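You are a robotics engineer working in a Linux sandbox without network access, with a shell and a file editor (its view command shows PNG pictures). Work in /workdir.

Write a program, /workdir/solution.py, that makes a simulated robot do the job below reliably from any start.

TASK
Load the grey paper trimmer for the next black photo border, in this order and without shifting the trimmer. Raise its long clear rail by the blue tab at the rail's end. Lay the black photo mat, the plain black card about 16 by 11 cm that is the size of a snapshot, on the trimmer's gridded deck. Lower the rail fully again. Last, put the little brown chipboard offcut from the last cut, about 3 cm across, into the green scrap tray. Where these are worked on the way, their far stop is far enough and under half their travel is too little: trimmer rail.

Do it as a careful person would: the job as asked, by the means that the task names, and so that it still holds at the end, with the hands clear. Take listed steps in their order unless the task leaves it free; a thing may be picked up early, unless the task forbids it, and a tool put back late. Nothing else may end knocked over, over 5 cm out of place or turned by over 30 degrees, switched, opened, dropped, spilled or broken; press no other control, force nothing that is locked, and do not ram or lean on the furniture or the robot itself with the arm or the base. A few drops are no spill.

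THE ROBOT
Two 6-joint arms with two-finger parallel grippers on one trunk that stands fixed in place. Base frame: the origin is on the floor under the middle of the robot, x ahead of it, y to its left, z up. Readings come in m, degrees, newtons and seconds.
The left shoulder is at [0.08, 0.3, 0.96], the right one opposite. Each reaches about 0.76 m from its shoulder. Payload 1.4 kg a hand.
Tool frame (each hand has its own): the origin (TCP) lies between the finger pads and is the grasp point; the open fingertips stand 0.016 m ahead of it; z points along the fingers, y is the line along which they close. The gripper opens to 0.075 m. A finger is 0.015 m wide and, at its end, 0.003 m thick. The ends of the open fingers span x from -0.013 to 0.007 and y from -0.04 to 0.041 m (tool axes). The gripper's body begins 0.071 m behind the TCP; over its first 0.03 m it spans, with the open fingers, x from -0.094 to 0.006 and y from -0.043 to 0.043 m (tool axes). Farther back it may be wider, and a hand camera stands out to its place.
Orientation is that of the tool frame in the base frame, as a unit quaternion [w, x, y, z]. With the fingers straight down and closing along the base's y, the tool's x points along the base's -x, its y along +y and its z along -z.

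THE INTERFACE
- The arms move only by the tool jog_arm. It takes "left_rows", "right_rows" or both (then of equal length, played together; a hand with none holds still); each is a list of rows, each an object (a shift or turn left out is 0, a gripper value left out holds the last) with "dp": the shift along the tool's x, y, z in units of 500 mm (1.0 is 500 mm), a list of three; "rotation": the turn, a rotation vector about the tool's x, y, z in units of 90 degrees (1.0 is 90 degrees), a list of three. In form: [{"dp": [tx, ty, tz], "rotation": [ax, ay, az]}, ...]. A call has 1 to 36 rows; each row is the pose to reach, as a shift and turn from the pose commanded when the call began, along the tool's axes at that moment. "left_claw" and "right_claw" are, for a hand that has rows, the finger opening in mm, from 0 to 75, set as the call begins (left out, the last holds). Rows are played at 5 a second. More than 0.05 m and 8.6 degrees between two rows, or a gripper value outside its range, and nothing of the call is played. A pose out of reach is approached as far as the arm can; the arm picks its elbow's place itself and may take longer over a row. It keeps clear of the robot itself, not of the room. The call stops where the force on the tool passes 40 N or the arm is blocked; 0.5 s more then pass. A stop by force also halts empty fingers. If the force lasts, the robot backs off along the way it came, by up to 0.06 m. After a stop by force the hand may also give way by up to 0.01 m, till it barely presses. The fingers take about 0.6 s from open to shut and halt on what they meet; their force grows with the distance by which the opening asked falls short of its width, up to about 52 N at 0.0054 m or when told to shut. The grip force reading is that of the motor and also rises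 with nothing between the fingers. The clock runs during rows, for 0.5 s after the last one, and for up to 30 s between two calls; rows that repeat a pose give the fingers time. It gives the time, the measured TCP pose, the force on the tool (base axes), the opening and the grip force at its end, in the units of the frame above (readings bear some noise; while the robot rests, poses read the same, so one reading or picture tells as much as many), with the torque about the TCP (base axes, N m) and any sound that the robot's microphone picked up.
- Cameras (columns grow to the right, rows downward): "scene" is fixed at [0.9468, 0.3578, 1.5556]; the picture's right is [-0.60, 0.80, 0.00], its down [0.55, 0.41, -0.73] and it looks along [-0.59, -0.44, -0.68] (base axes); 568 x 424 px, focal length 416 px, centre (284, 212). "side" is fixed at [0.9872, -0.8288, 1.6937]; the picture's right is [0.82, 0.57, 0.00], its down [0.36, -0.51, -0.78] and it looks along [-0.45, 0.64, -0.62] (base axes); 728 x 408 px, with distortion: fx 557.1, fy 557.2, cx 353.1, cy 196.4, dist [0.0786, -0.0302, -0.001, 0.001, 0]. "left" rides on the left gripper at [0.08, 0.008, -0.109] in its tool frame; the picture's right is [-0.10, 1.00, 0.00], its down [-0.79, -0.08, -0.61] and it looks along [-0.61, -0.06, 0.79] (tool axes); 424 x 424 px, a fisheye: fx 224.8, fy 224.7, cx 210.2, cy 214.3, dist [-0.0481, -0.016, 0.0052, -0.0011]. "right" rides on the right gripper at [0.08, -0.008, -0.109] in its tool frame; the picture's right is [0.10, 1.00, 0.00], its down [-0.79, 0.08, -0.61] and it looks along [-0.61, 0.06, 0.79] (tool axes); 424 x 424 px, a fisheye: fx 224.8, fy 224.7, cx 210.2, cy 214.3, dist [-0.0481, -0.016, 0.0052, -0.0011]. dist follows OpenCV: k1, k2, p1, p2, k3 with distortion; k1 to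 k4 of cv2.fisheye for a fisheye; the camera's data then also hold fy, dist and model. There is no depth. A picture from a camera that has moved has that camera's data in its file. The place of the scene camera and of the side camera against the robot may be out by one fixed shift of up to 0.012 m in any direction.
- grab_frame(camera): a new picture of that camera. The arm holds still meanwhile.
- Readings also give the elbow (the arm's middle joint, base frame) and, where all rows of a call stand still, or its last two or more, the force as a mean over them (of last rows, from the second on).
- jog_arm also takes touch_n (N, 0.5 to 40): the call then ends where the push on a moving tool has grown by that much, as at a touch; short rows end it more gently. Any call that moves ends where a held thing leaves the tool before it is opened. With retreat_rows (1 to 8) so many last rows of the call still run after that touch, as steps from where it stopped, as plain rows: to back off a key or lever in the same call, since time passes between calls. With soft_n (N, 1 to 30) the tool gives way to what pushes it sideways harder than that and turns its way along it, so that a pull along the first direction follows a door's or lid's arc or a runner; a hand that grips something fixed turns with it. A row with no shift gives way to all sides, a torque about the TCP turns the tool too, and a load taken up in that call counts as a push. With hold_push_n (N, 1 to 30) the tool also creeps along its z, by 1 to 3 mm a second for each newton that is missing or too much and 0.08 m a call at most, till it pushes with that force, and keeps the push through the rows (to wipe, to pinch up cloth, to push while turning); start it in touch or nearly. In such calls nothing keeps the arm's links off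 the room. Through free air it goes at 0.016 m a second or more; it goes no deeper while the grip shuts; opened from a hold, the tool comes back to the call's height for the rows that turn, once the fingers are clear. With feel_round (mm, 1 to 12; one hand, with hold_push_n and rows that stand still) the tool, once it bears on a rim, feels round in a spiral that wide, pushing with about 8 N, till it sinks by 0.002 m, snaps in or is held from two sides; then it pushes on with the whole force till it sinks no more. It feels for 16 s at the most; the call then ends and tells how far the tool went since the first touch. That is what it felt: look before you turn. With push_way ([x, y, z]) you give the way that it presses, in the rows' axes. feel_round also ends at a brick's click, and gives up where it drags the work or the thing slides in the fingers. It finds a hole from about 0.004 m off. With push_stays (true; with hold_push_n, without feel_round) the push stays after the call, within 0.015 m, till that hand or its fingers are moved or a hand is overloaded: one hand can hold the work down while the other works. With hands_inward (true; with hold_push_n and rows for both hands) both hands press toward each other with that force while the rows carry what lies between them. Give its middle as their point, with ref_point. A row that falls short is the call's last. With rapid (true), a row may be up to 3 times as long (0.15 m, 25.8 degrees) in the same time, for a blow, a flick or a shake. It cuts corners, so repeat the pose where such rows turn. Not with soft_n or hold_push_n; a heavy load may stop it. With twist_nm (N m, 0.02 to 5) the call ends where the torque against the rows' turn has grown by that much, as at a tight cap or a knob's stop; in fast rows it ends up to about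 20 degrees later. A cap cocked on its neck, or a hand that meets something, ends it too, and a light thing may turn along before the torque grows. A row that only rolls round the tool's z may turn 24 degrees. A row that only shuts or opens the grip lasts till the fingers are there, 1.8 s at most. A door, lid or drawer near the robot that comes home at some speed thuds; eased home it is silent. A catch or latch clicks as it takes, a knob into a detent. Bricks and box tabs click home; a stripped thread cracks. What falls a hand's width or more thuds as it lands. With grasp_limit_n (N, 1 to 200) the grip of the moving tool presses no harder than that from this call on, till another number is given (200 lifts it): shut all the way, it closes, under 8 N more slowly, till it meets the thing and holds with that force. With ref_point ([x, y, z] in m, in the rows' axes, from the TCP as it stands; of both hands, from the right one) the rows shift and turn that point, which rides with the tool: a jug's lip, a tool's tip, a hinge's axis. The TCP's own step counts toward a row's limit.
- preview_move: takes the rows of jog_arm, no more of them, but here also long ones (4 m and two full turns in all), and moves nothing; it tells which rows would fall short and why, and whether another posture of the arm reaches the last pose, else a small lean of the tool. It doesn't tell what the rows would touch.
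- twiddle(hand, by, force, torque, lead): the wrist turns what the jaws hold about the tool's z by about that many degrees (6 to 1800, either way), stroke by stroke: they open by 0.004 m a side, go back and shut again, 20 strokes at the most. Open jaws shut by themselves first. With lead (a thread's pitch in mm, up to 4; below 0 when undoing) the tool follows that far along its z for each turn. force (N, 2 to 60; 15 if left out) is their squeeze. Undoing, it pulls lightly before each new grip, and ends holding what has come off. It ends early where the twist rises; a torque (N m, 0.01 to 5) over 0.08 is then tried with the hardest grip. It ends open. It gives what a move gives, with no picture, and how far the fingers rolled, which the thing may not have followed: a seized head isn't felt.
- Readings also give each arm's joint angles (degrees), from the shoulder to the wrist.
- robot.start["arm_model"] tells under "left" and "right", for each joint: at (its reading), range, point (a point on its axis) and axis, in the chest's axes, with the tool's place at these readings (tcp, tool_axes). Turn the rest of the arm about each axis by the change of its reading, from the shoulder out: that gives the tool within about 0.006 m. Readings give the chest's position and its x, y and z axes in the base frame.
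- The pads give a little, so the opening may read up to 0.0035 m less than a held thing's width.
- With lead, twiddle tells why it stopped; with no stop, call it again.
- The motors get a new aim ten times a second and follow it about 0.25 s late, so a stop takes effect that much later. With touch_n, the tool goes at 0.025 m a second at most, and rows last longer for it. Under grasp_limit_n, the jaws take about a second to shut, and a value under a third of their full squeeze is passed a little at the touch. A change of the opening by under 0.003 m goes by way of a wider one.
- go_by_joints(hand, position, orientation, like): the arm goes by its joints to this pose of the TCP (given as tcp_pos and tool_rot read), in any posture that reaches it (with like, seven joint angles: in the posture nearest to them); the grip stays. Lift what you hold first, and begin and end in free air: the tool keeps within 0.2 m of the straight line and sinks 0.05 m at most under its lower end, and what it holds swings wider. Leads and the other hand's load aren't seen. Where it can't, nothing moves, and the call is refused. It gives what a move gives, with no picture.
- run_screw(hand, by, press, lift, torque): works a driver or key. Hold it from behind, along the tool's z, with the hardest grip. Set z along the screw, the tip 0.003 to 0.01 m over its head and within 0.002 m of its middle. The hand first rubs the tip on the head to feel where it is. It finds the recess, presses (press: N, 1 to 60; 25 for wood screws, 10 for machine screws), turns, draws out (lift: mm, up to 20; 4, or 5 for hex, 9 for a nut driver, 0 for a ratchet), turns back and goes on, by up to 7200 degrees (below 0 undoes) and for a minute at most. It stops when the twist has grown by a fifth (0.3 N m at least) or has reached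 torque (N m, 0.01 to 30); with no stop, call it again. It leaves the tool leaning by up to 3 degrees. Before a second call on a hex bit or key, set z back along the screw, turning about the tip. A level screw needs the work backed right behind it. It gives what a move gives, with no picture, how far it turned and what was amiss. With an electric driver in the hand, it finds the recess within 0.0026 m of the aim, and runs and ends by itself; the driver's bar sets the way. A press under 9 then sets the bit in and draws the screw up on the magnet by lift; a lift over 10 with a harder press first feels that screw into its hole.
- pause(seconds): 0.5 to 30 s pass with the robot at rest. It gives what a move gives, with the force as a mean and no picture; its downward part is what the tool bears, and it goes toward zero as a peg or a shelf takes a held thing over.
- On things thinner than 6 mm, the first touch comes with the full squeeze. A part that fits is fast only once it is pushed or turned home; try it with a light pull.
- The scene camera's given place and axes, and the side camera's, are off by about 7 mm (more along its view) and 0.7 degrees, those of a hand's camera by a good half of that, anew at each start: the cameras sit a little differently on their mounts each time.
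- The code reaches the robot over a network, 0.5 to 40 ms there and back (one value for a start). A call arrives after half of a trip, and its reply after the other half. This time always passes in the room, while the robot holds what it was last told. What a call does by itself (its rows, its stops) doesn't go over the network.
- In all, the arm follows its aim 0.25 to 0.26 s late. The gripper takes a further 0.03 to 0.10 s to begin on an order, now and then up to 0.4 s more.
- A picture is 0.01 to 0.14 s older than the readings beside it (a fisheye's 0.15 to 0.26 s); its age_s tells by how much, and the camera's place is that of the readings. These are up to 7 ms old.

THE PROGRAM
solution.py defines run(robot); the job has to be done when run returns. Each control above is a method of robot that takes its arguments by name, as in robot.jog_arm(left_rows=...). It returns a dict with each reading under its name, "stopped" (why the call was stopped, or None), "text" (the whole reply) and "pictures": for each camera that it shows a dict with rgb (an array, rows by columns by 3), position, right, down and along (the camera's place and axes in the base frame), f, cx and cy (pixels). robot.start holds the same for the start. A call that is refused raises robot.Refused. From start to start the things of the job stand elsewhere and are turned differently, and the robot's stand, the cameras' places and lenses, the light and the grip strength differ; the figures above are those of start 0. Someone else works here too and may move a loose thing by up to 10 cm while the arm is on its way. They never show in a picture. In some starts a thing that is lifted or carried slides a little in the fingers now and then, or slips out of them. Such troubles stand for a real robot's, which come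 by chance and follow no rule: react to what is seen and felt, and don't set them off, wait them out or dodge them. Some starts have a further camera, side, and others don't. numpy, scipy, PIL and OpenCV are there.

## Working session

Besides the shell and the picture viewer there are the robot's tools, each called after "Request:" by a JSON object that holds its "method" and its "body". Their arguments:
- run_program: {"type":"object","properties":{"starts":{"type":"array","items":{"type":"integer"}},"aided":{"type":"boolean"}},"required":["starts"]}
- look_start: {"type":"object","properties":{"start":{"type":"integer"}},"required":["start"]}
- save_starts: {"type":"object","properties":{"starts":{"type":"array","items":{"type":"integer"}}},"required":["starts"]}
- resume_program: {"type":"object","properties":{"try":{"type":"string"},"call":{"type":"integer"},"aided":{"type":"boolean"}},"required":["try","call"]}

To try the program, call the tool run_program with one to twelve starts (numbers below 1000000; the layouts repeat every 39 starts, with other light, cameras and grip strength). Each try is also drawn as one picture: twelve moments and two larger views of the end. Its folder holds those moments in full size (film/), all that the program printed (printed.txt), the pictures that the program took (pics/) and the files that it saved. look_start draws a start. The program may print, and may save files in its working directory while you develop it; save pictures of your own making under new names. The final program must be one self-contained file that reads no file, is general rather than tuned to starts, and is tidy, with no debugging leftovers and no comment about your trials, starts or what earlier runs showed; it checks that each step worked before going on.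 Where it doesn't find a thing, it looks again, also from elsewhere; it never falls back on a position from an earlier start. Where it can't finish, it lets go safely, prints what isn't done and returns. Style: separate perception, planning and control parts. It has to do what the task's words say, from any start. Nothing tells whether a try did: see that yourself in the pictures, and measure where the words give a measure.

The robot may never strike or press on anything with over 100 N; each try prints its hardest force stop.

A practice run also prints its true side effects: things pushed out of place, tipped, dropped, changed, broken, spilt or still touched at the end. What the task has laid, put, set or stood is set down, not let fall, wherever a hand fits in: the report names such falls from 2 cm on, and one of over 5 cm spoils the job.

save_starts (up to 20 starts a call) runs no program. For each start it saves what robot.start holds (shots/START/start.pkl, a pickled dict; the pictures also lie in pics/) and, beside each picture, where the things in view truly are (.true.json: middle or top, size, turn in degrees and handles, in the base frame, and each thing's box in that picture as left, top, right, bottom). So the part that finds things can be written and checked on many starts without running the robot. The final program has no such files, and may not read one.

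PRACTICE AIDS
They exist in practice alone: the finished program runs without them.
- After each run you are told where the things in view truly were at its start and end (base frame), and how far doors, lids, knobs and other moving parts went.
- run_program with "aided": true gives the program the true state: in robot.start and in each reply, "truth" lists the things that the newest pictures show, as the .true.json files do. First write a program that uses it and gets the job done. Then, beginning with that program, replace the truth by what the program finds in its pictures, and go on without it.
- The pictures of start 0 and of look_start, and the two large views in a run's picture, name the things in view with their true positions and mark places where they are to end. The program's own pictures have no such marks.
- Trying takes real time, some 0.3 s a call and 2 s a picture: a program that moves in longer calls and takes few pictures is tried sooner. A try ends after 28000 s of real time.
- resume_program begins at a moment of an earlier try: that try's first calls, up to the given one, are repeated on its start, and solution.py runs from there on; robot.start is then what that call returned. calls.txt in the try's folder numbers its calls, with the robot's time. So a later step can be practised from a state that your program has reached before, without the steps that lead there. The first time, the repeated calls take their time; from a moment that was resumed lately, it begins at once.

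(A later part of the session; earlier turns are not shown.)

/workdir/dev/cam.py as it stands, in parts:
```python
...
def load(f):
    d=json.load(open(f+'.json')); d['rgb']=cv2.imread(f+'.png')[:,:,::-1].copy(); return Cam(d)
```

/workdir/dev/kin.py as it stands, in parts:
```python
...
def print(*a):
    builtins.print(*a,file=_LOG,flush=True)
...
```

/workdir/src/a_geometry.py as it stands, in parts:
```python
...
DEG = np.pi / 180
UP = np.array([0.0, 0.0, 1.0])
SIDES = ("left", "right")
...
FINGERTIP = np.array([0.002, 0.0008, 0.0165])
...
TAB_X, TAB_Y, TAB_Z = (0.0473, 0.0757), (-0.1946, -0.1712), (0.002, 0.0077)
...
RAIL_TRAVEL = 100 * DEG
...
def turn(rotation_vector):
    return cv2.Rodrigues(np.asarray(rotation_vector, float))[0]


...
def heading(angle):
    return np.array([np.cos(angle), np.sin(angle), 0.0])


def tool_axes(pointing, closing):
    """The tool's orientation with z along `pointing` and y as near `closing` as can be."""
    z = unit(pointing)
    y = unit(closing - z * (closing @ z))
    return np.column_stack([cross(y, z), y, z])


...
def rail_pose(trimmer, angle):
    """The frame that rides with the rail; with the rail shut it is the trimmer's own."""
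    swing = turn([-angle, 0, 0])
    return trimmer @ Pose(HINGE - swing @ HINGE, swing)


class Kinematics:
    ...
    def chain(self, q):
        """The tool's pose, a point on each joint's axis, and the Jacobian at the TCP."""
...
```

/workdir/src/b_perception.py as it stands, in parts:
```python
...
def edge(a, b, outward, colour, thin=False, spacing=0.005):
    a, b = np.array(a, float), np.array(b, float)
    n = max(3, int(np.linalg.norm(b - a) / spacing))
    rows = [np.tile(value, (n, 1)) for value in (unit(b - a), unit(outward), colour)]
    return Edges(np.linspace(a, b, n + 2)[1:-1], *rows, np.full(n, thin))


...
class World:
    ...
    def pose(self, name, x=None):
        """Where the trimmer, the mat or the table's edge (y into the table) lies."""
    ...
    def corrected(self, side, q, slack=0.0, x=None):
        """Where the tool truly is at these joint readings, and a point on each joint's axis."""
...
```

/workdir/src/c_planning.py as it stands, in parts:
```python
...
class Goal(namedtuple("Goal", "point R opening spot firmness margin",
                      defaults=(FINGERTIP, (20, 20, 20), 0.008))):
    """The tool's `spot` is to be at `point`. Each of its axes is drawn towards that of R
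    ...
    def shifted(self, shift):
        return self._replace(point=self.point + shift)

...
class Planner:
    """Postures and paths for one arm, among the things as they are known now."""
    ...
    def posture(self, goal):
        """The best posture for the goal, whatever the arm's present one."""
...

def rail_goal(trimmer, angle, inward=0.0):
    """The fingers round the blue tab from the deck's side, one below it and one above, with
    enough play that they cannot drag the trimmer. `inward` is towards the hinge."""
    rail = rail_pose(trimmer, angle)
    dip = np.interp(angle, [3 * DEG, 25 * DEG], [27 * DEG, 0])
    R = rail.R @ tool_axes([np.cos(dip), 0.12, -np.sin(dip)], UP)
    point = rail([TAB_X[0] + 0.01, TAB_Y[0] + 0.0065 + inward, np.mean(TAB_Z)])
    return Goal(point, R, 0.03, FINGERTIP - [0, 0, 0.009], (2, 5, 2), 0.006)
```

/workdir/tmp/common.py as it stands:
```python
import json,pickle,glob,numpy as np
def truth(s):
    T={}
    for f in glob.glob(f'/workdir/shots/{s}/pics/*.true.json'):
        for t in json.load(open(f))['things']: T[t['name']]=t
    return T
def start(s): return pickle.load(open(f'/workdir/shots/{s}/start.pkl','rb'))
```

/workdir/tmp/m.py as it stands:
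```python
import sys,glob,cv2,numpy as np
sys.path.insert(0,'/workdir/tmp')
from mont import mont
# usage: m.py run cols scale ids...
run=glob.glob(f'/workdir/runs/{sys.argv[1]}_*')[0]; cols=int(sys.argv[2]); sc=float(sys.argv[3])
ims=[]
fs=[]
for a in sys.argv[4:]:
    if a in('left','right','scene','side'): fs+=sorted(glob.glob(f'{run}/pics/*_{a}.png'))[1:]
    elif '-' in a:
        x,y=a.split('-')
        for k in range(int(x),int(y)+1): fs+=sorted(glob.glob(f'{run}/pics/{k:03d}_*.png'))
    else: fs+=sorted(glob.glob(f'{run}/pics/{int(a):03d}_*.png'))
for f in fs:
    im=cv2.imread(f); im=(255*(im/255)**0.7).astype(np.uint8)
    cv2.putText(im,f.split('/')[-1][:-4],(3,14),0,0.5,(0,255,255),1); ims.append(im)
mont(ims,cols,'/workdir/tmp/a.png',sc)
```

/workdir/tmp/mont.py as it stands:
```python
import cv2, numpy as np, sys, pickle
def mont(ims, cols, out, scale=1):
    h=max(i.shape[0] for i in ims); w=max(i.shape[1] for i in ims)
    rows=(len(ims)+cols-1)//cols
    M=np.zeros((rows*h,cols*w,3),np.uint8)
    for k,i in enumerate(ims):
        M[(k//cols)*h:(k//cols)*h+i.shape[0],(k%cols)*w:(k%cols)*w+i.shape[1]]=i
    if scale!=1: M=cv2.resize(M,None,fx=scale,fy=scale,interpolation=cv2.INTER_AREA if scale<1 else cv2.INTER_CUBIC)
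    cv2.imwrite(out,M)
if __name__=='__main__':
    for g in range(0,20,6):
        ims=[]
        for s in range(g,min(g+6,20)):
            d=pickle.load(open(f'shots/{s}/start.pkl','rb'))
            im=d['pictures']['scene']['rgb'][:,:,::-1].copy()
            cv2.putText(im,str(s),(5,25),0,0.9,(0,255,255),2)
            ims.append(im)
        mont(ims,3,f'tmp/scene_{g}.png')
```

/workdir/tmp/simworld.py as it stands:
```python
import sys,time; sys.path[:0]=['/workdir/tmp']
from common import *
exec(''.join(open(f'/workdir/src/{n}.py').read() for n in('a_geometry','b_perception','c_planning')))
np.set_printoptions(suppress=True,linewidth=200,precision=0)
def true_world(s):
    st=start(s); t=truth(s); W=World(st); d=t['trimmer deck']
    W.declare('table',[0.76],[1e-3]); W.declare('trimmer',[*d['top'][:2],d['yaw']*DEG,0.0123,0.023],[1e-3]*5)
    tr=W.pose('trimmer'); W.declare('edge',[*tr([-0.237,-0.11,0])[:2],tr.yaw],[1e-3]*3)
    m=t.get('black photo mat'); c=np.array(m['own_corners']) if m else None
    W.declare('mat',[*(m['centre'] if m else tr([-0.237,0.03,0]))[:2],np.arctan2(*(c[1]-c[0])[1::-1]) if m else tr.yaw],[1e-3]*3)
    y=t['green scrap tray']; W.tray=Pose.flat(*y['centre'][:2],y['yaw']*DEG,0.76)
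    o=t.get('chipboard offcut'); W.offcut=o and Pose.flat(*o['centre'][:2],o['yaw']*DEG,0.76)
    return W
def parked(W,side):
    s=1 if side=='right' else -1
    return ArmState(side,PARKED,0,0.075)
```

```bash
cd /workdir && cat runs/007_start13/log.txt | cut -c1-170; python tmp/m.py 007 5 0.72 left
```

```text
[  1     0]    TRUE trimmer rail {'now': -0.0}
[  1     0]    TRUE black photo mat {'centre': [0.453, 0.198, 0.762], 'top_z': 0.764, 'yaw': -47, 'cz': [0, 0, 0, 0]}
[  1     0]    TRUE trimmer deck {'top': [0.599, 0.009, 0.771], 'yaw': -45.0}
[  1     0]    TRUE chipboard offcut {'centre': [0.65, 0.259, 0.761], 'yaw': 72.0, 'tilt': 0}
[  1     0]    TRUE green scrap tray {'centre': [0.601, 0.356, 0.775], 'yaw': 138.0, 'tilt': 0}
[  2     0]    absorb scene t -> t 
[  2     0]    absorb side t -> t 
[  2     0]    find_trimmer => True 2.3s
[  3     4] survey>swing_to r tip [ 149.1 -622.6  341.8] miss [ 1.9 -1.9 -0.9] F [0.5, 0.5, -1.5] w 75.1 0.0 
[  4     4] survey>swing_to l tip [-338.4   75.   149.8] miss [-1.2 -0.5 -2.2] F [-2.7, -0.5, -1.6] w 75.1 0.0 
[  7     7] survey>look_at>travel l tip [-81.9 -22.2 115.7] miss [ 1.7 -0.3  0.4] F [0.7, 0.7, 0.5] w 75.1 0.1 
[  8     7]    absorb left tmef -> tf [-8.7  1.7 -3.5]
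[  9    11] survey>look_at>travel l tip [-128.5 -139.1  113.4] miss [-1.1 -0.  -0.9] F [3.0, -1.2, 0.5] w 75.1 0.1 
[ 10    11]    absorb left tmef -> tf [0.5 1.2 0.5]
[ 11    14] survey>look_at>travel l tip [-242.6   11.1  137.4] miss [-0.9  0.  -1.6] F [-5.3, 1.4, -0.8] w 75.1 0.1 
[ 12    14]    absorb left tmef -> tf [ 0.9 -3.3  0.2]
[ 12    14]    absorb scene m -> m 
[ 12    14]    absorb side m -> m 
[ 12    14]    absorb left m -> m [-0.2 -0.1  0.2]
[ 12    14]    absorb left m -> m [ 0.1 -0.  -0.1]
[ 12    14]    absorb left m -> m [-0.3 -0.3  0.9]
[ 12    14]    find_mat => True 0.8s
[ 12    14]    absorb scene e -> e 
[ 12    14]    absorb side e -> e 
[ 12    14]    absorb left e ->  [0. 0. 0.]
[ 12    14]    absorb left e -> e [-0.1  0.1  0.1]
[ 12    14]    absorb left e -> e [ 0.   0.1 -0.2]
[ 12    14]    find_table_edge => True 5.0s
[ 12    14]    find_tray => P[-242.5  249.5] 182 1.1s
[ 13    25] survey>look_at>travel l tip [-140.    60.7  120.5] miss [-1.3  0.7 -0.5] F [-9.4, 3.7, -2.7] w 75.1 0.0 
[ 14    25]    absorb left tmef -> tmef [-0.2 -0.3 -0.3]
[ 15    29] survey>look_at>travel l tip [-180.5   53.5   81.4] miss [ 0.1 -1.7 -0.8] F [3.3, -1.7, -0.8] w 75.1 0.1 
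[ 16    29]    absorb left tmef -> tmef [-0.4 -0.8 -1.2]
[ 17    35] raise_rail>travel l tip [  63.9 -214.5   59.7] miss [-1.6  1.1 -0.5] F [-1.6, 3.2, 2.6] w 75.1 0.0 
[ 18    37] raise_rail>grip l tip [  65.  -215.4   61. ] miss [-0.5  0.3  0.9] F [-1.3, 2.6, 1.8] w 30.3 0.1 
[ 19    37]    absorb left tmef -> tef [-0.   0.3 -0.1]
[ 20    39] raise_rail>trace l tip [  64.1 -214.9   10.2] miss [-1.5  0.8  0.1] F [-2.5, 3.5, 3.2] w 30.3 0.1 
[ 21    39]    absorb left tmef -> tef [-0.3 -0.2  0.3]
[ 22    41] raise_rail>trace l tip [  63.6 -215.4    9.6] miss [-1.9  0.8 -0.6] F [-2.0, 3.1, 2.6] w 30.3 0.1 
[ 23    42] raise_rail>settle l tip [  65.7 -215.6   10.2] miss [0.1 0.5 0.1] F [-1.0, 4.2, 2.4] w 30.3 0.0 
[ 24    42]    absorb left tmef -> tef [-0.3 -0.   0.2]
[ 25    44] raise_rail>trace l tip [  63.4 -188.1    5.5] miss [-1.5  0.1 -4.3] F [0.5, -4.5, -2.8] w 30.3 0.1 
[ 26    45] raise_rail>settle l tip [  64.7 -187.3   10.2] miss [-0.7  1.2  0.1] F [-0.9, -0.6, -2.1] w 30.3 0.1 
[ 27    45]    absorb left tmef -> tef [-0.4 -0.5 -0.7]
[ 28    48] raise_rail>trace l tip [  62.8 -181.9   62.9] miss [ -2.2  -2.9 -10.4] F [2.1, -3.4, -2.4] w 30.3 0.2 
[ 29    48]    TRUE trimmer rail {'now': 6.2}
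[ 29    48]    absorb left tmef -> tef [-0.1  0.  -0. ]
[ 32    53] raise_rail>trace l tip [  66.5 -109.2  242.8] miss [ 0.1 -6.2 -4. ] F [-1.0, -0.8, -2.3] w 30.3 0.3 
[ 33    53]    TRUE trimmer rail {'now': 36.3}
[ 33    53]    TRUE trimmer deck {'top': [0.6, 0.008, 0.771], 'yaw': -44.0}
[ 33    53]    absorb left tmef -> ef [-0.   0.2 -0. ]
[ 36    59] raise_rail>trace l tip [ 66.1 106.5 378.9] miss [-0.7 -1.7  3.7] F [-9.3, 2.8, -3.5] w 30.3 0.3 
[ 37    59]    TRUE trimmer rail {'now': 77.4}
[ 37    59]    TRUE trimmer deck {'top': [0.6, 0.005, 0.771], 'yaw': -44.0}
[ 37    59]    absorb left tmef -> f [-0.1 -0.1  0.2]
[ 40    63] raise_rail>trace l tip [ 64.9 235.3 389.1] miss [-0.2 -3.   8.1] F [-8.5, 0.0, -0.6] w 30.3 0.0 
[ 41    63]    TRUE trimmer rail {'now': 97.2}
[ 41    63]    absorb left tmef -> f [-0.1 -0.   0.1]
[ 44    69] raise_rail>trace l tip [ 67.8  -7.8 333.4] miss [ 1.9 -2.7  5. ] F [5.4, -2.7, 1.1] w 30.3 0.4 
[ 45    69]    TRUE trimmer rail {'now': 57.7}
[ 45    69]    absorb left tmef -> f [-0.1 -0.1  0.1]
[ 48    75] raise_rail>trace l tip [  66.7 -167.4  137.8] miss [ 0.7 -5.  -0.3] F [-0.8, 2.2, 0.9] w 30.3 0.0 
[ 49    75]    TRUE trimmer rail {'now': 17.6}
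[ 49    75]    TRUE trimmer deck {'top': [0.6, 0.006, 0.771], 'yaw': -44.0}
[ 49    75]    absorb left tmef -> f [-0.1 -0.   0.1]
[ 52    78] raise_rail>trace l tip [  63.3 -185.5   11.8] miss [-2.   0.2  0.4] F [-0.9, 3.7, 3.1] w 30.3 0.1 
[ 53    78]    TRUE trimmer rail {'now': -0.0}
[ 53    78]    absorb left tmef -> ef [-0.1  0.   0. ]
[ 56    81] raise_rail>trace l tip [  63.9 -213.4   56. ] miss [-0.2  1.8 -3.5] F [2.6, -3.5, -3.4] w 30.3 0.1 
[ 56    81] END cpu 18
```

View /workdir/tmp/a.png

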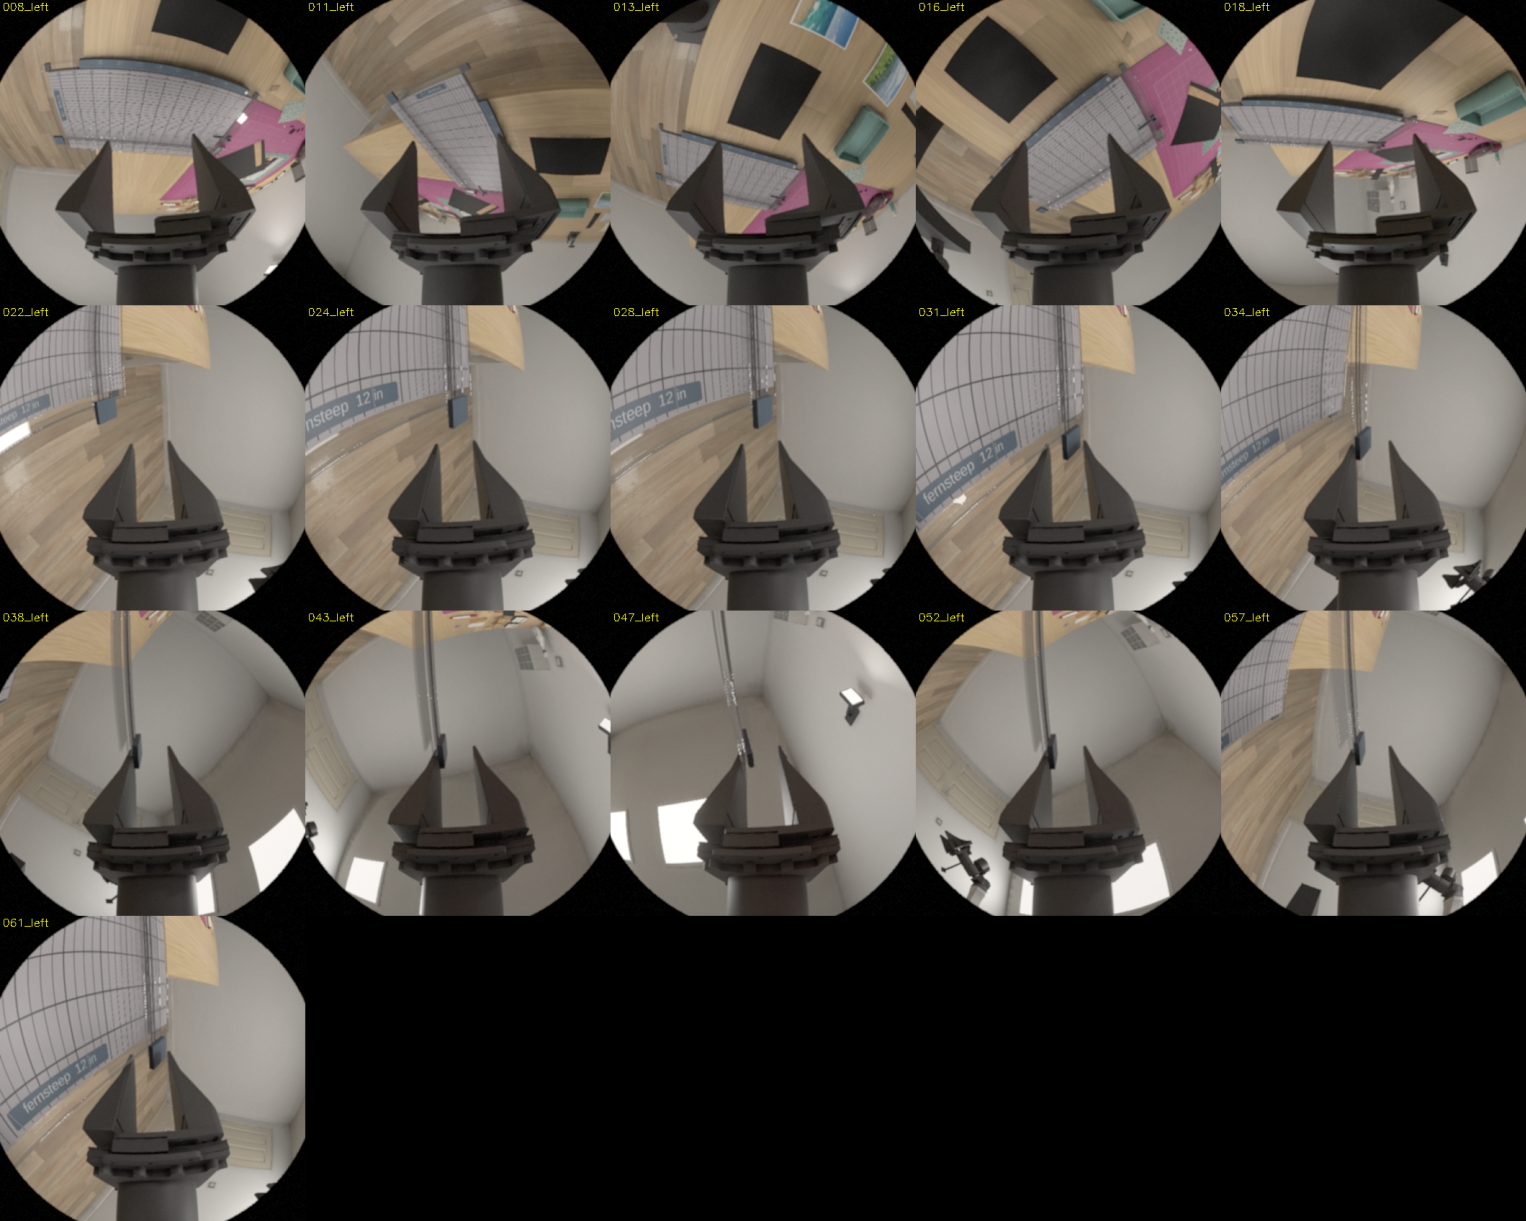

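```bash
cd /workdir && cat > tmp/lag.py <<'E'
from simworld import *
np.set_printoptions(precision=2)
def torque(W,q):
    tool,points,jacobian=W.kinematics['left'].chain(q)
    centres = np.array([(points[1] + points[2]) / 2, (points[2] + points[3]) / 2, points[4], points[5], tool([-0.043, 0, -0.1])])
    levers = W.CARRIED @ centres - W.CARRIED.sum(1)[:, None] * points
    return 9.8 * (levers[:, 0] * jacobian[4] - levers[:, 1] * jacobian[3])
for s in (13,2,11):
    W=true_world(s)
    B=[d for d in pickle.load(open(f'/workdir/runs/006_start{s}/data.pkl','rb')) if d['tag']=='big']
    qc=np.degrees([d['qc'] for d in B]); qm=np.degrees([d['qj'] for d in B]); dq=np.diff(qc,axis=0); e=(qc-qm)[1:]; T=np.array([torque(W,d['qj']) for d in B])[1:]
    for j in (1,2,3,4):
        m=np.abs(dq[:,j])>2; sg=np.sign(dq[m,j]); A=np.c_[sg,sg*np.abs(T[m,j]),sg*np.abs(dq[m,j])/np.abs(dq[m]).max(1),T[m,j]]
        c=np.linalg.lstsq(A,e[m,j],rcond=None)[0]; print(s,j,c,round(np.std(A@c-e[m,j]),2),'tau',T[:,j].min().round(1),T[:,j].max().round(1))
E
cd tmp; python lag.py; python - <<'E'
import pickle,numpy as np
np.set_printoptions(precision=2,suppress=True)
for v in pickle.load(open('/workdir/runs/007_start13/views.pkl','rb'))['views']:
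    if v['arm']: print(v['n'],np.degrees(v['arm'][1]).round(),np.degrees(-np.arctanh(np.clip(v['arm'][2],-1+1e-15,1-1e-15))*0.002))
E
```

```text
13 1 [ 0.22  0.05  0.25 -0.  ] 0.17 tau 5.7 11.6
13 2 [ 0.44 -0.06  0.46 -0.03] 0.3 tau 4.3 5.6
13 3 [-0.22  0.58  0.26  0.18] 0.24 tau 0.2 1.2
13 4 [ 0.23 -0.08 -0.05 -0.72] 0.11 tau -0.3 0.2
2 1 [ 0.15  0.06  0.05 -0.01] 0.14 tau 3.0 11.7
2 2 [ 0.01  0.06  0.18 -0.  ] 0.2 tau 4.2 5.5
2 3 [ 0.21  0.06  0.08 -0.17] 0.24 tau 0.3 1.2
2 4 [0.09 1.16 0.1  0.04] 0.18 tau -0.2 0.2
11 1 [ 0.3   0.04  0.13 -0.02] 0.15 tau 5.2 12.0
11 2 [ 0.59 -0.07  0.25 -0.  ] 0.26 tau 4.2 5.6
11 3 [-0.09  0.45  0.11 -0.06] 0.21 tau 0.2 1.2
11 4 [ 0.24  1.21  0.11 -0.04] 0.13 tau -0.3 0.2
8 [28. 44. 65. 46. 89.  0.] [ 0.31  0.42  0.2  -0.53  0.1  -0.18]
10 [ 36.  20. 107.  21.  89.  60.] [ 0.32 -0.59 -0.08  0.02 -0.05  0.46]
12 [17. 30. 80. 62. 90.  1.] [-0.25  0.58 -0.53  0.38  0.09 -0.34]
14 [ 22.  49.  53.  65.  90. -57.] [ 0.25  0.7  -0.47  0.25  0.1  -0.35]
16 [ 15.  21. 116.   1.  89.   1.] [-0.29 -0.72  0.26 -0.34 -0.07  0.4 ]
19 [ 58.  57.  87. -29. 109. -79.] [ 0.15  0.83 -0.62 -0.04  0.06 -0.18]
21 [ 59.  65.  85. -34. 109. -79.] [ 0.2   1.05 -0.69 -0.77  0.16  0.25]
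24 [ 58.  65.  84. -34. 109. -79.] [ 0.09  1.   -0.82 -0.18  0.21  0.17]
27 [ 55.  64.  87. -36. 106. -81.] [-0.14 -0.86 -0.52 -0.35  0.15 -0.27]
29 [ 53.  56.  95. -42. 100. -74.] [-0.36 -1.32  0.39 -1.26  0.09  0.11]
33 [ 43.  35.  97. -41.  92. -49.] [-0.61 -0.86 -0.75  0.49  0.18  0.38]
37 [ 15.  51.  33.  10.  61. -13.] [-0.21  1.14 -0.69  0.66  0.03  0.43]
41 [  7.  69.  25. -29.  71.  19.] [0.03 0.57 0.32 0.63 0.27 0.01]
45 [ 30.  32.  78. -17.  77. -30.] [ 0.15 -0.84  0.97 -0.08  1.06 -0.68]
49 [ 51.  50.  99. -54.  99. -67.] [-0.02  0.75 -0.4   0.31  0.46 -0.57]
53 [ 55.  64.  87. -36. 106. -80.] [ 0.17  1.15 -0.99 -0.36  0.23 -0.65]
```

```bash
cd /workdir && python - <<'E'
p='src/c_planning.py'; s=open(p).read()
a=s.index('def rail_goal(')
s=s[:a]+'''def rail_goal(trimmer, angle, inward=0.0):
    """One finger under the blue tab and one over it, from the deck's side, with so much play
    that they cannot drag the trimmer. `inward` is along the rail, towards its hinge."""
    rail, opening = rail_pose(trimmer, angle), 0.028
    dip = np.interp(angle, [3 * DEG, 40 * DEG], [27 * DEG, 8 * DEG])
    R = rail.R @ tool_axes([np.cos(dip), 0.12, -np.sin(dip)], UP)
    point = rail([TAB_X[0], TAB_Y[0] + 0.007 + inward, TAB_Z[0]])
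    return Goal(point, R, opening, FINGERTIP - [0, opening / 2, 0.014], (2, 5, 2), 0.006)


def sideways(bearing, dip, flip):
    """The tool pointing along a bearing and a little down, one finger over the other."""
    return tool_axes(np.cos(dip) * heading(bearing) - np.sin(dip) * UP, flip * UP)


def pinch_goals(edge, along, slant, flip):
    """The way in to pinch what overhangs the table's edge, `along` that edge."""
    bearing = edge.yaw + np.pi / 2 + slant
    there = Goal(edge([along, -0.007, 0.009]), sideways(bearing, 12 * DEG, flip), 0.046,
                 firmness=(30, 4, 4), margin=0.015)
    return [there.shifted(-0.045 * edge.R[:, 1]), there]
'''
open(p,'w').write(s)
E
cat > tmp/t_pinch.py <<'E'
from simworld import *
seen=set()
for s in range(39):
    key=tuple(truth(s)['trimmer deck']['top'])
    if key in seen: continue
    seen.add(key)
    W=true_world(s); W.rail_angle=RAIL_TRAVEL; e=W.pose('edge'); out=[]
    for side in SIDES:
      P=Planner(W,side,parked(W,SIDES[1-SIDES.index(side)])); res=[]
      for along in (0.02,0.06):
        for slant in (-50,-25,0,25,50):
          for flip in (1,-1):
            g=pinch_goals(e,along,slant*DEG,flip); ps=P.along(g[::-1],step=0.05)
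            if ps: res.append((round(max(p.cost for p in ps),1),along,slant,flip,round(-np.degrees(np.arcsin(W.corrected(side,ps[0].q)[0].R[2,2]))),np.degrees(ps[0].q).round().astype(int).tolist()))
      res.sort(key=lambda r:r[0]+abs(r[2])/25+r[1]*10)
      print(s,key,side,len(res),[tuple(map(str,r)) for r in res[:2]])
E
cd tmp; time python t_pinch.py | tr -d "'"
```

```text
0 (0.563, -0.097, 0.771) left 20 [(7.8, 0.06, -25, 1, 23, [71, 72, 62, 51, 157, 5]), (12.1, 0.06, -50, 1, 39, [69, 47, 105, -1, 134, -38])]
0 (0.563, -0.097, 0.771) right 17 [(5.2, 0.06, 25, -1, 29, [29, 43, 158, -75, 55, -113]), (8.2, 0.06, 25, 1, 40, [19, 33, 139, -30, 55, 52])]
1 (0.528, 0.009, 0.771) left 16 [(16.0, 0.06, 50, -1, 50, [59, 61, 70, 85, 107, -111]), (17.1, 0.06, -25, 1, 41, [67, 44, 108, 26, 139, -4])]
1 (0.528, 0.009, 0.771) right 15 [(11.6, 0.06, 50, 1, 47, [36, 41, 112, 1, 54, 40]), (16.0, 0.02, 50, -1, 21, [45, 51, 143, -72, 44, -113])]
2 (0.528, -0.061, 0.771) left 15 [(17.3, 0.06, -25, 1, 42, [70, 54, 86, 40, 138, 1]), (19.0, 0.06, -50, 1, 48, [69, 39, 114, 6, 126, -33])]
2 (0.528, -0.061, 0.771) right 10 [(12.7, 0.06, 50, 1, 46, [27, 35, 122, 1, 51, 30]), (16.0, 0.06, -50, -1, 46, [68, 39, 115, 10, 131, -23])]
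6 (0.467, 0.38, 0.771) left 15 [(0.2, 0.06, 0, -1, 12, [50, 67, 105, 82, 129, -100]), (1.5, 0.06, 0, 1, 18, [37, 68, 90, 85, 139, 68])]
6 (0.467, 0.38, 0.771) right 17 [(0.0, 0.06, 0, 1, 12, [54, 72, 90, -58, 55, 81]), (0.0, 0.02, 25, -1, 12, [60, 68, 101, -58, 36, -107])]
8 (0.599, 0.009, 0.771) left 20 [(0.5, 0.06, -25, 1, 12, [63, 59, 108, -17, 166, -30]), (2.4, 0.06, 0, 1, 19, [59, 82, 47, 85, 156, 36])]
8 (0.599, 0.009, 0.771) right 19 [(0.0, 0.02, 50, -1, 12, [36, 61, 129, -76, 33, -110]), (1.6, 0.06, 0, 1, 19, [39, 57, 137, -85, 83, 88])]
10 (0.563, 0.045, 0.771) left 20 [(7.8, 0.06, -25, 1, 23, [64, 49, 118, 1, 157, -14]), (8.5, 0.06, 25, -1, 27, [61, 67, 79, 85, 134, -115])]
10 (0.563, 0.045, 0.771) right 19 [(0.5, 0.02, 50, -1, 12, [45, 62, 130, -83, 41, -104]), (4.6, 0.06, 25, -1, 26, [52, 49, 137, -69, 73, -98])]
11 (0.563, -0.026, 0.771) left 20 [(7.8, 0.06, -25, 1, 23, [68, 58, 94, 26, 157, -3]), (10.5, 0.06, 0, 1, 28, [64, 79, 46, 85, 147, 35])]
11 (0.563, -0.026, 0.771) right 19 [(4.8, 0.06, 25, -1, 28, [42, 45, 149, -73, 65, -104]), (5.0, 0.02, 50, -1, 13, [35, 60, 140, -85, 32, -112])]
15 (0.417, 0.43, 0.771) left 10 [(0.2, 0.06, 25, -1, 14, [38, 65, 109, 80, 116, -97]), (0.4, 0.02, 50, -1, 18, [29, 62, 110, 80, 101, -93])]
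15 (0.417, 0.43, 0.771) right 14 [(0.0, 0.06, 25, -1, 12, [64, 72, 88, -51, 40, -105]), (2.5, 0.06, 0, 1, -3, [62, 87, 76, -76, 62, 91])]
21 (0.467, 0.43, 0.771) left 17 [(0.0, 0.06, 0, -1, 12, [42, 64, 116, 72, 137, -103]), (0.2, 0.06, 0, 1, 12, [31, 69, 95, 83, 147, 71])]
21 (0.467, 0.43, 0.771) right 19 [(0.0, 0.06, 0, 1, 12, [58, 78, 75, -49, 58, 82]), (0.0, 0.02, 25, -1, 12, [63, 73, 86, -50, 39, -105])]
real	0m27.698s
user	0m27.792s
sys	0m0.068s
```

```bash
cd /workdir && cat > tmp/t_pinch.py <<'E'
from simworld import *
seen=set()
for s in range(39):
    key=tuple(truth(s)['trimmer deck']['top'])
    if key in seen: continue
    seen.add(key)
    W=true_world(s); W.rail_angle=RAIL_TRAVEL; e=W.pose('edge'); out=[]
    for side in SIDES:
      P=Planner(W,side,parked(W,SIDES[1-SIDES.index(side)])); res=[]
      for along in (-0.03,0.0,0.03,0.06):
        best=None
        for inc in (5,12,20,28,36,44,52,60):
          for slant in (0,-20,20,-40,40,60):
            for flip in (1,-1):
              R=turn(-inc*DEG*e.R[:,0])@sideways(e.yaw+np.pi/2+slant*DEG,0,flip)
              g=Goal(e([along,-0.03,-0.005]),R,0.036,FINGERTIP-[0,flip*0.018,0.02],(30,30,30),0.012)
              p=P.posture(g)
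              if p.feasible and p.cost<5: best=(inc,slant,flip); break
            if best: break
          if best: break
        res.append(best)
      print(s,key,side,res)
E
cd tmp; time python t_pinch.py | tr -d "'"
```

```text
0 (0.563, -0.097, 0.771) left [(60, 0, 1), (52, 0, 1), (36, -20, 1), (12, -20, 1)]
0 (0.563, -0.097, 0.771) right [(28, 40, 1), (36, 20, -1), (36, 0, 1), (28, 0, 1)]
1 (0.528, 0.009, 0.771) left [(60, 20, 1), (60, 20, 1), (60, 0, 1), (44, 0, 1)]
1 (0.528, 0.009, 0.771) right [(52, 40, 1), (44, 40, -1), (36, 40, -1), (36, 20, -1)]
2 (0.528, -0.061, 0.771) left [(60, 20, 1), (60, 20, 1), (60, 0, 1), (44, 0, 1)]
2 (0.528, -0.061, 0.771) right [(52, 40, 1), (52, 40, -1), (36, 40, -1), (36, 20, -1)]
6 (0.467, 0.38, 0.771) left [(20, 40, 1), (60, 20, 1), (20, 20, -1), (12, 0, -1)]
6 (0.467, 0.38, 0.771) right [(5, 40, 1), None, (5, 20, -1), (5, 0, 1)]
8 (0.599, 0.009, 0.771) left [(28, 20, 1), (12, 0, 1), (12, 0, 1), (12, -20, 1)]
8 (0.599, 0.009, 0.771) right [(12, 40, 1), (20, 0, 1), (20, 0, 1), (20, 0, 1)]
10 (0.563, 0.045, 0.771) left [(52, 20, 1), (52, 0, 1), (28, 0, 1), (12, 0, 1)]
10 (0.563, 0.045, 0.771) right [(28, 40, 1), (28, 40, -1), (28, 40, -1), (20, 0, 1)]
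11 (0.563, -0.026, 0.771) left [(52, 20, 1), (52, 0, 1), (28, 0, 1), (12, -20, 1)]
11 (0.563, -0.026, 0.771) right [(28, 40, 1), (36, 20, -1), (36, 0, 1), (28, 0, 1)]
15 (0.417, 0.43, 0.771) left [None, None, None, (5, 20, -1)]
15 (0.417, 0.43, 0.771) right [None, None, None, (5, 20, -1)]
21 (0.467, 0.43, 0.771) left [(20, 40, 1), (60, 20, 1), (12, 20, -1), (5, 0, -1)]
21 (0.467, 0.43, 0.771) right [(5, 40, 1), None, (5, 20, -1), (5, 0, 1)]
real	2m49.059s
user	2m49.059s
sys	0m0.147s
```

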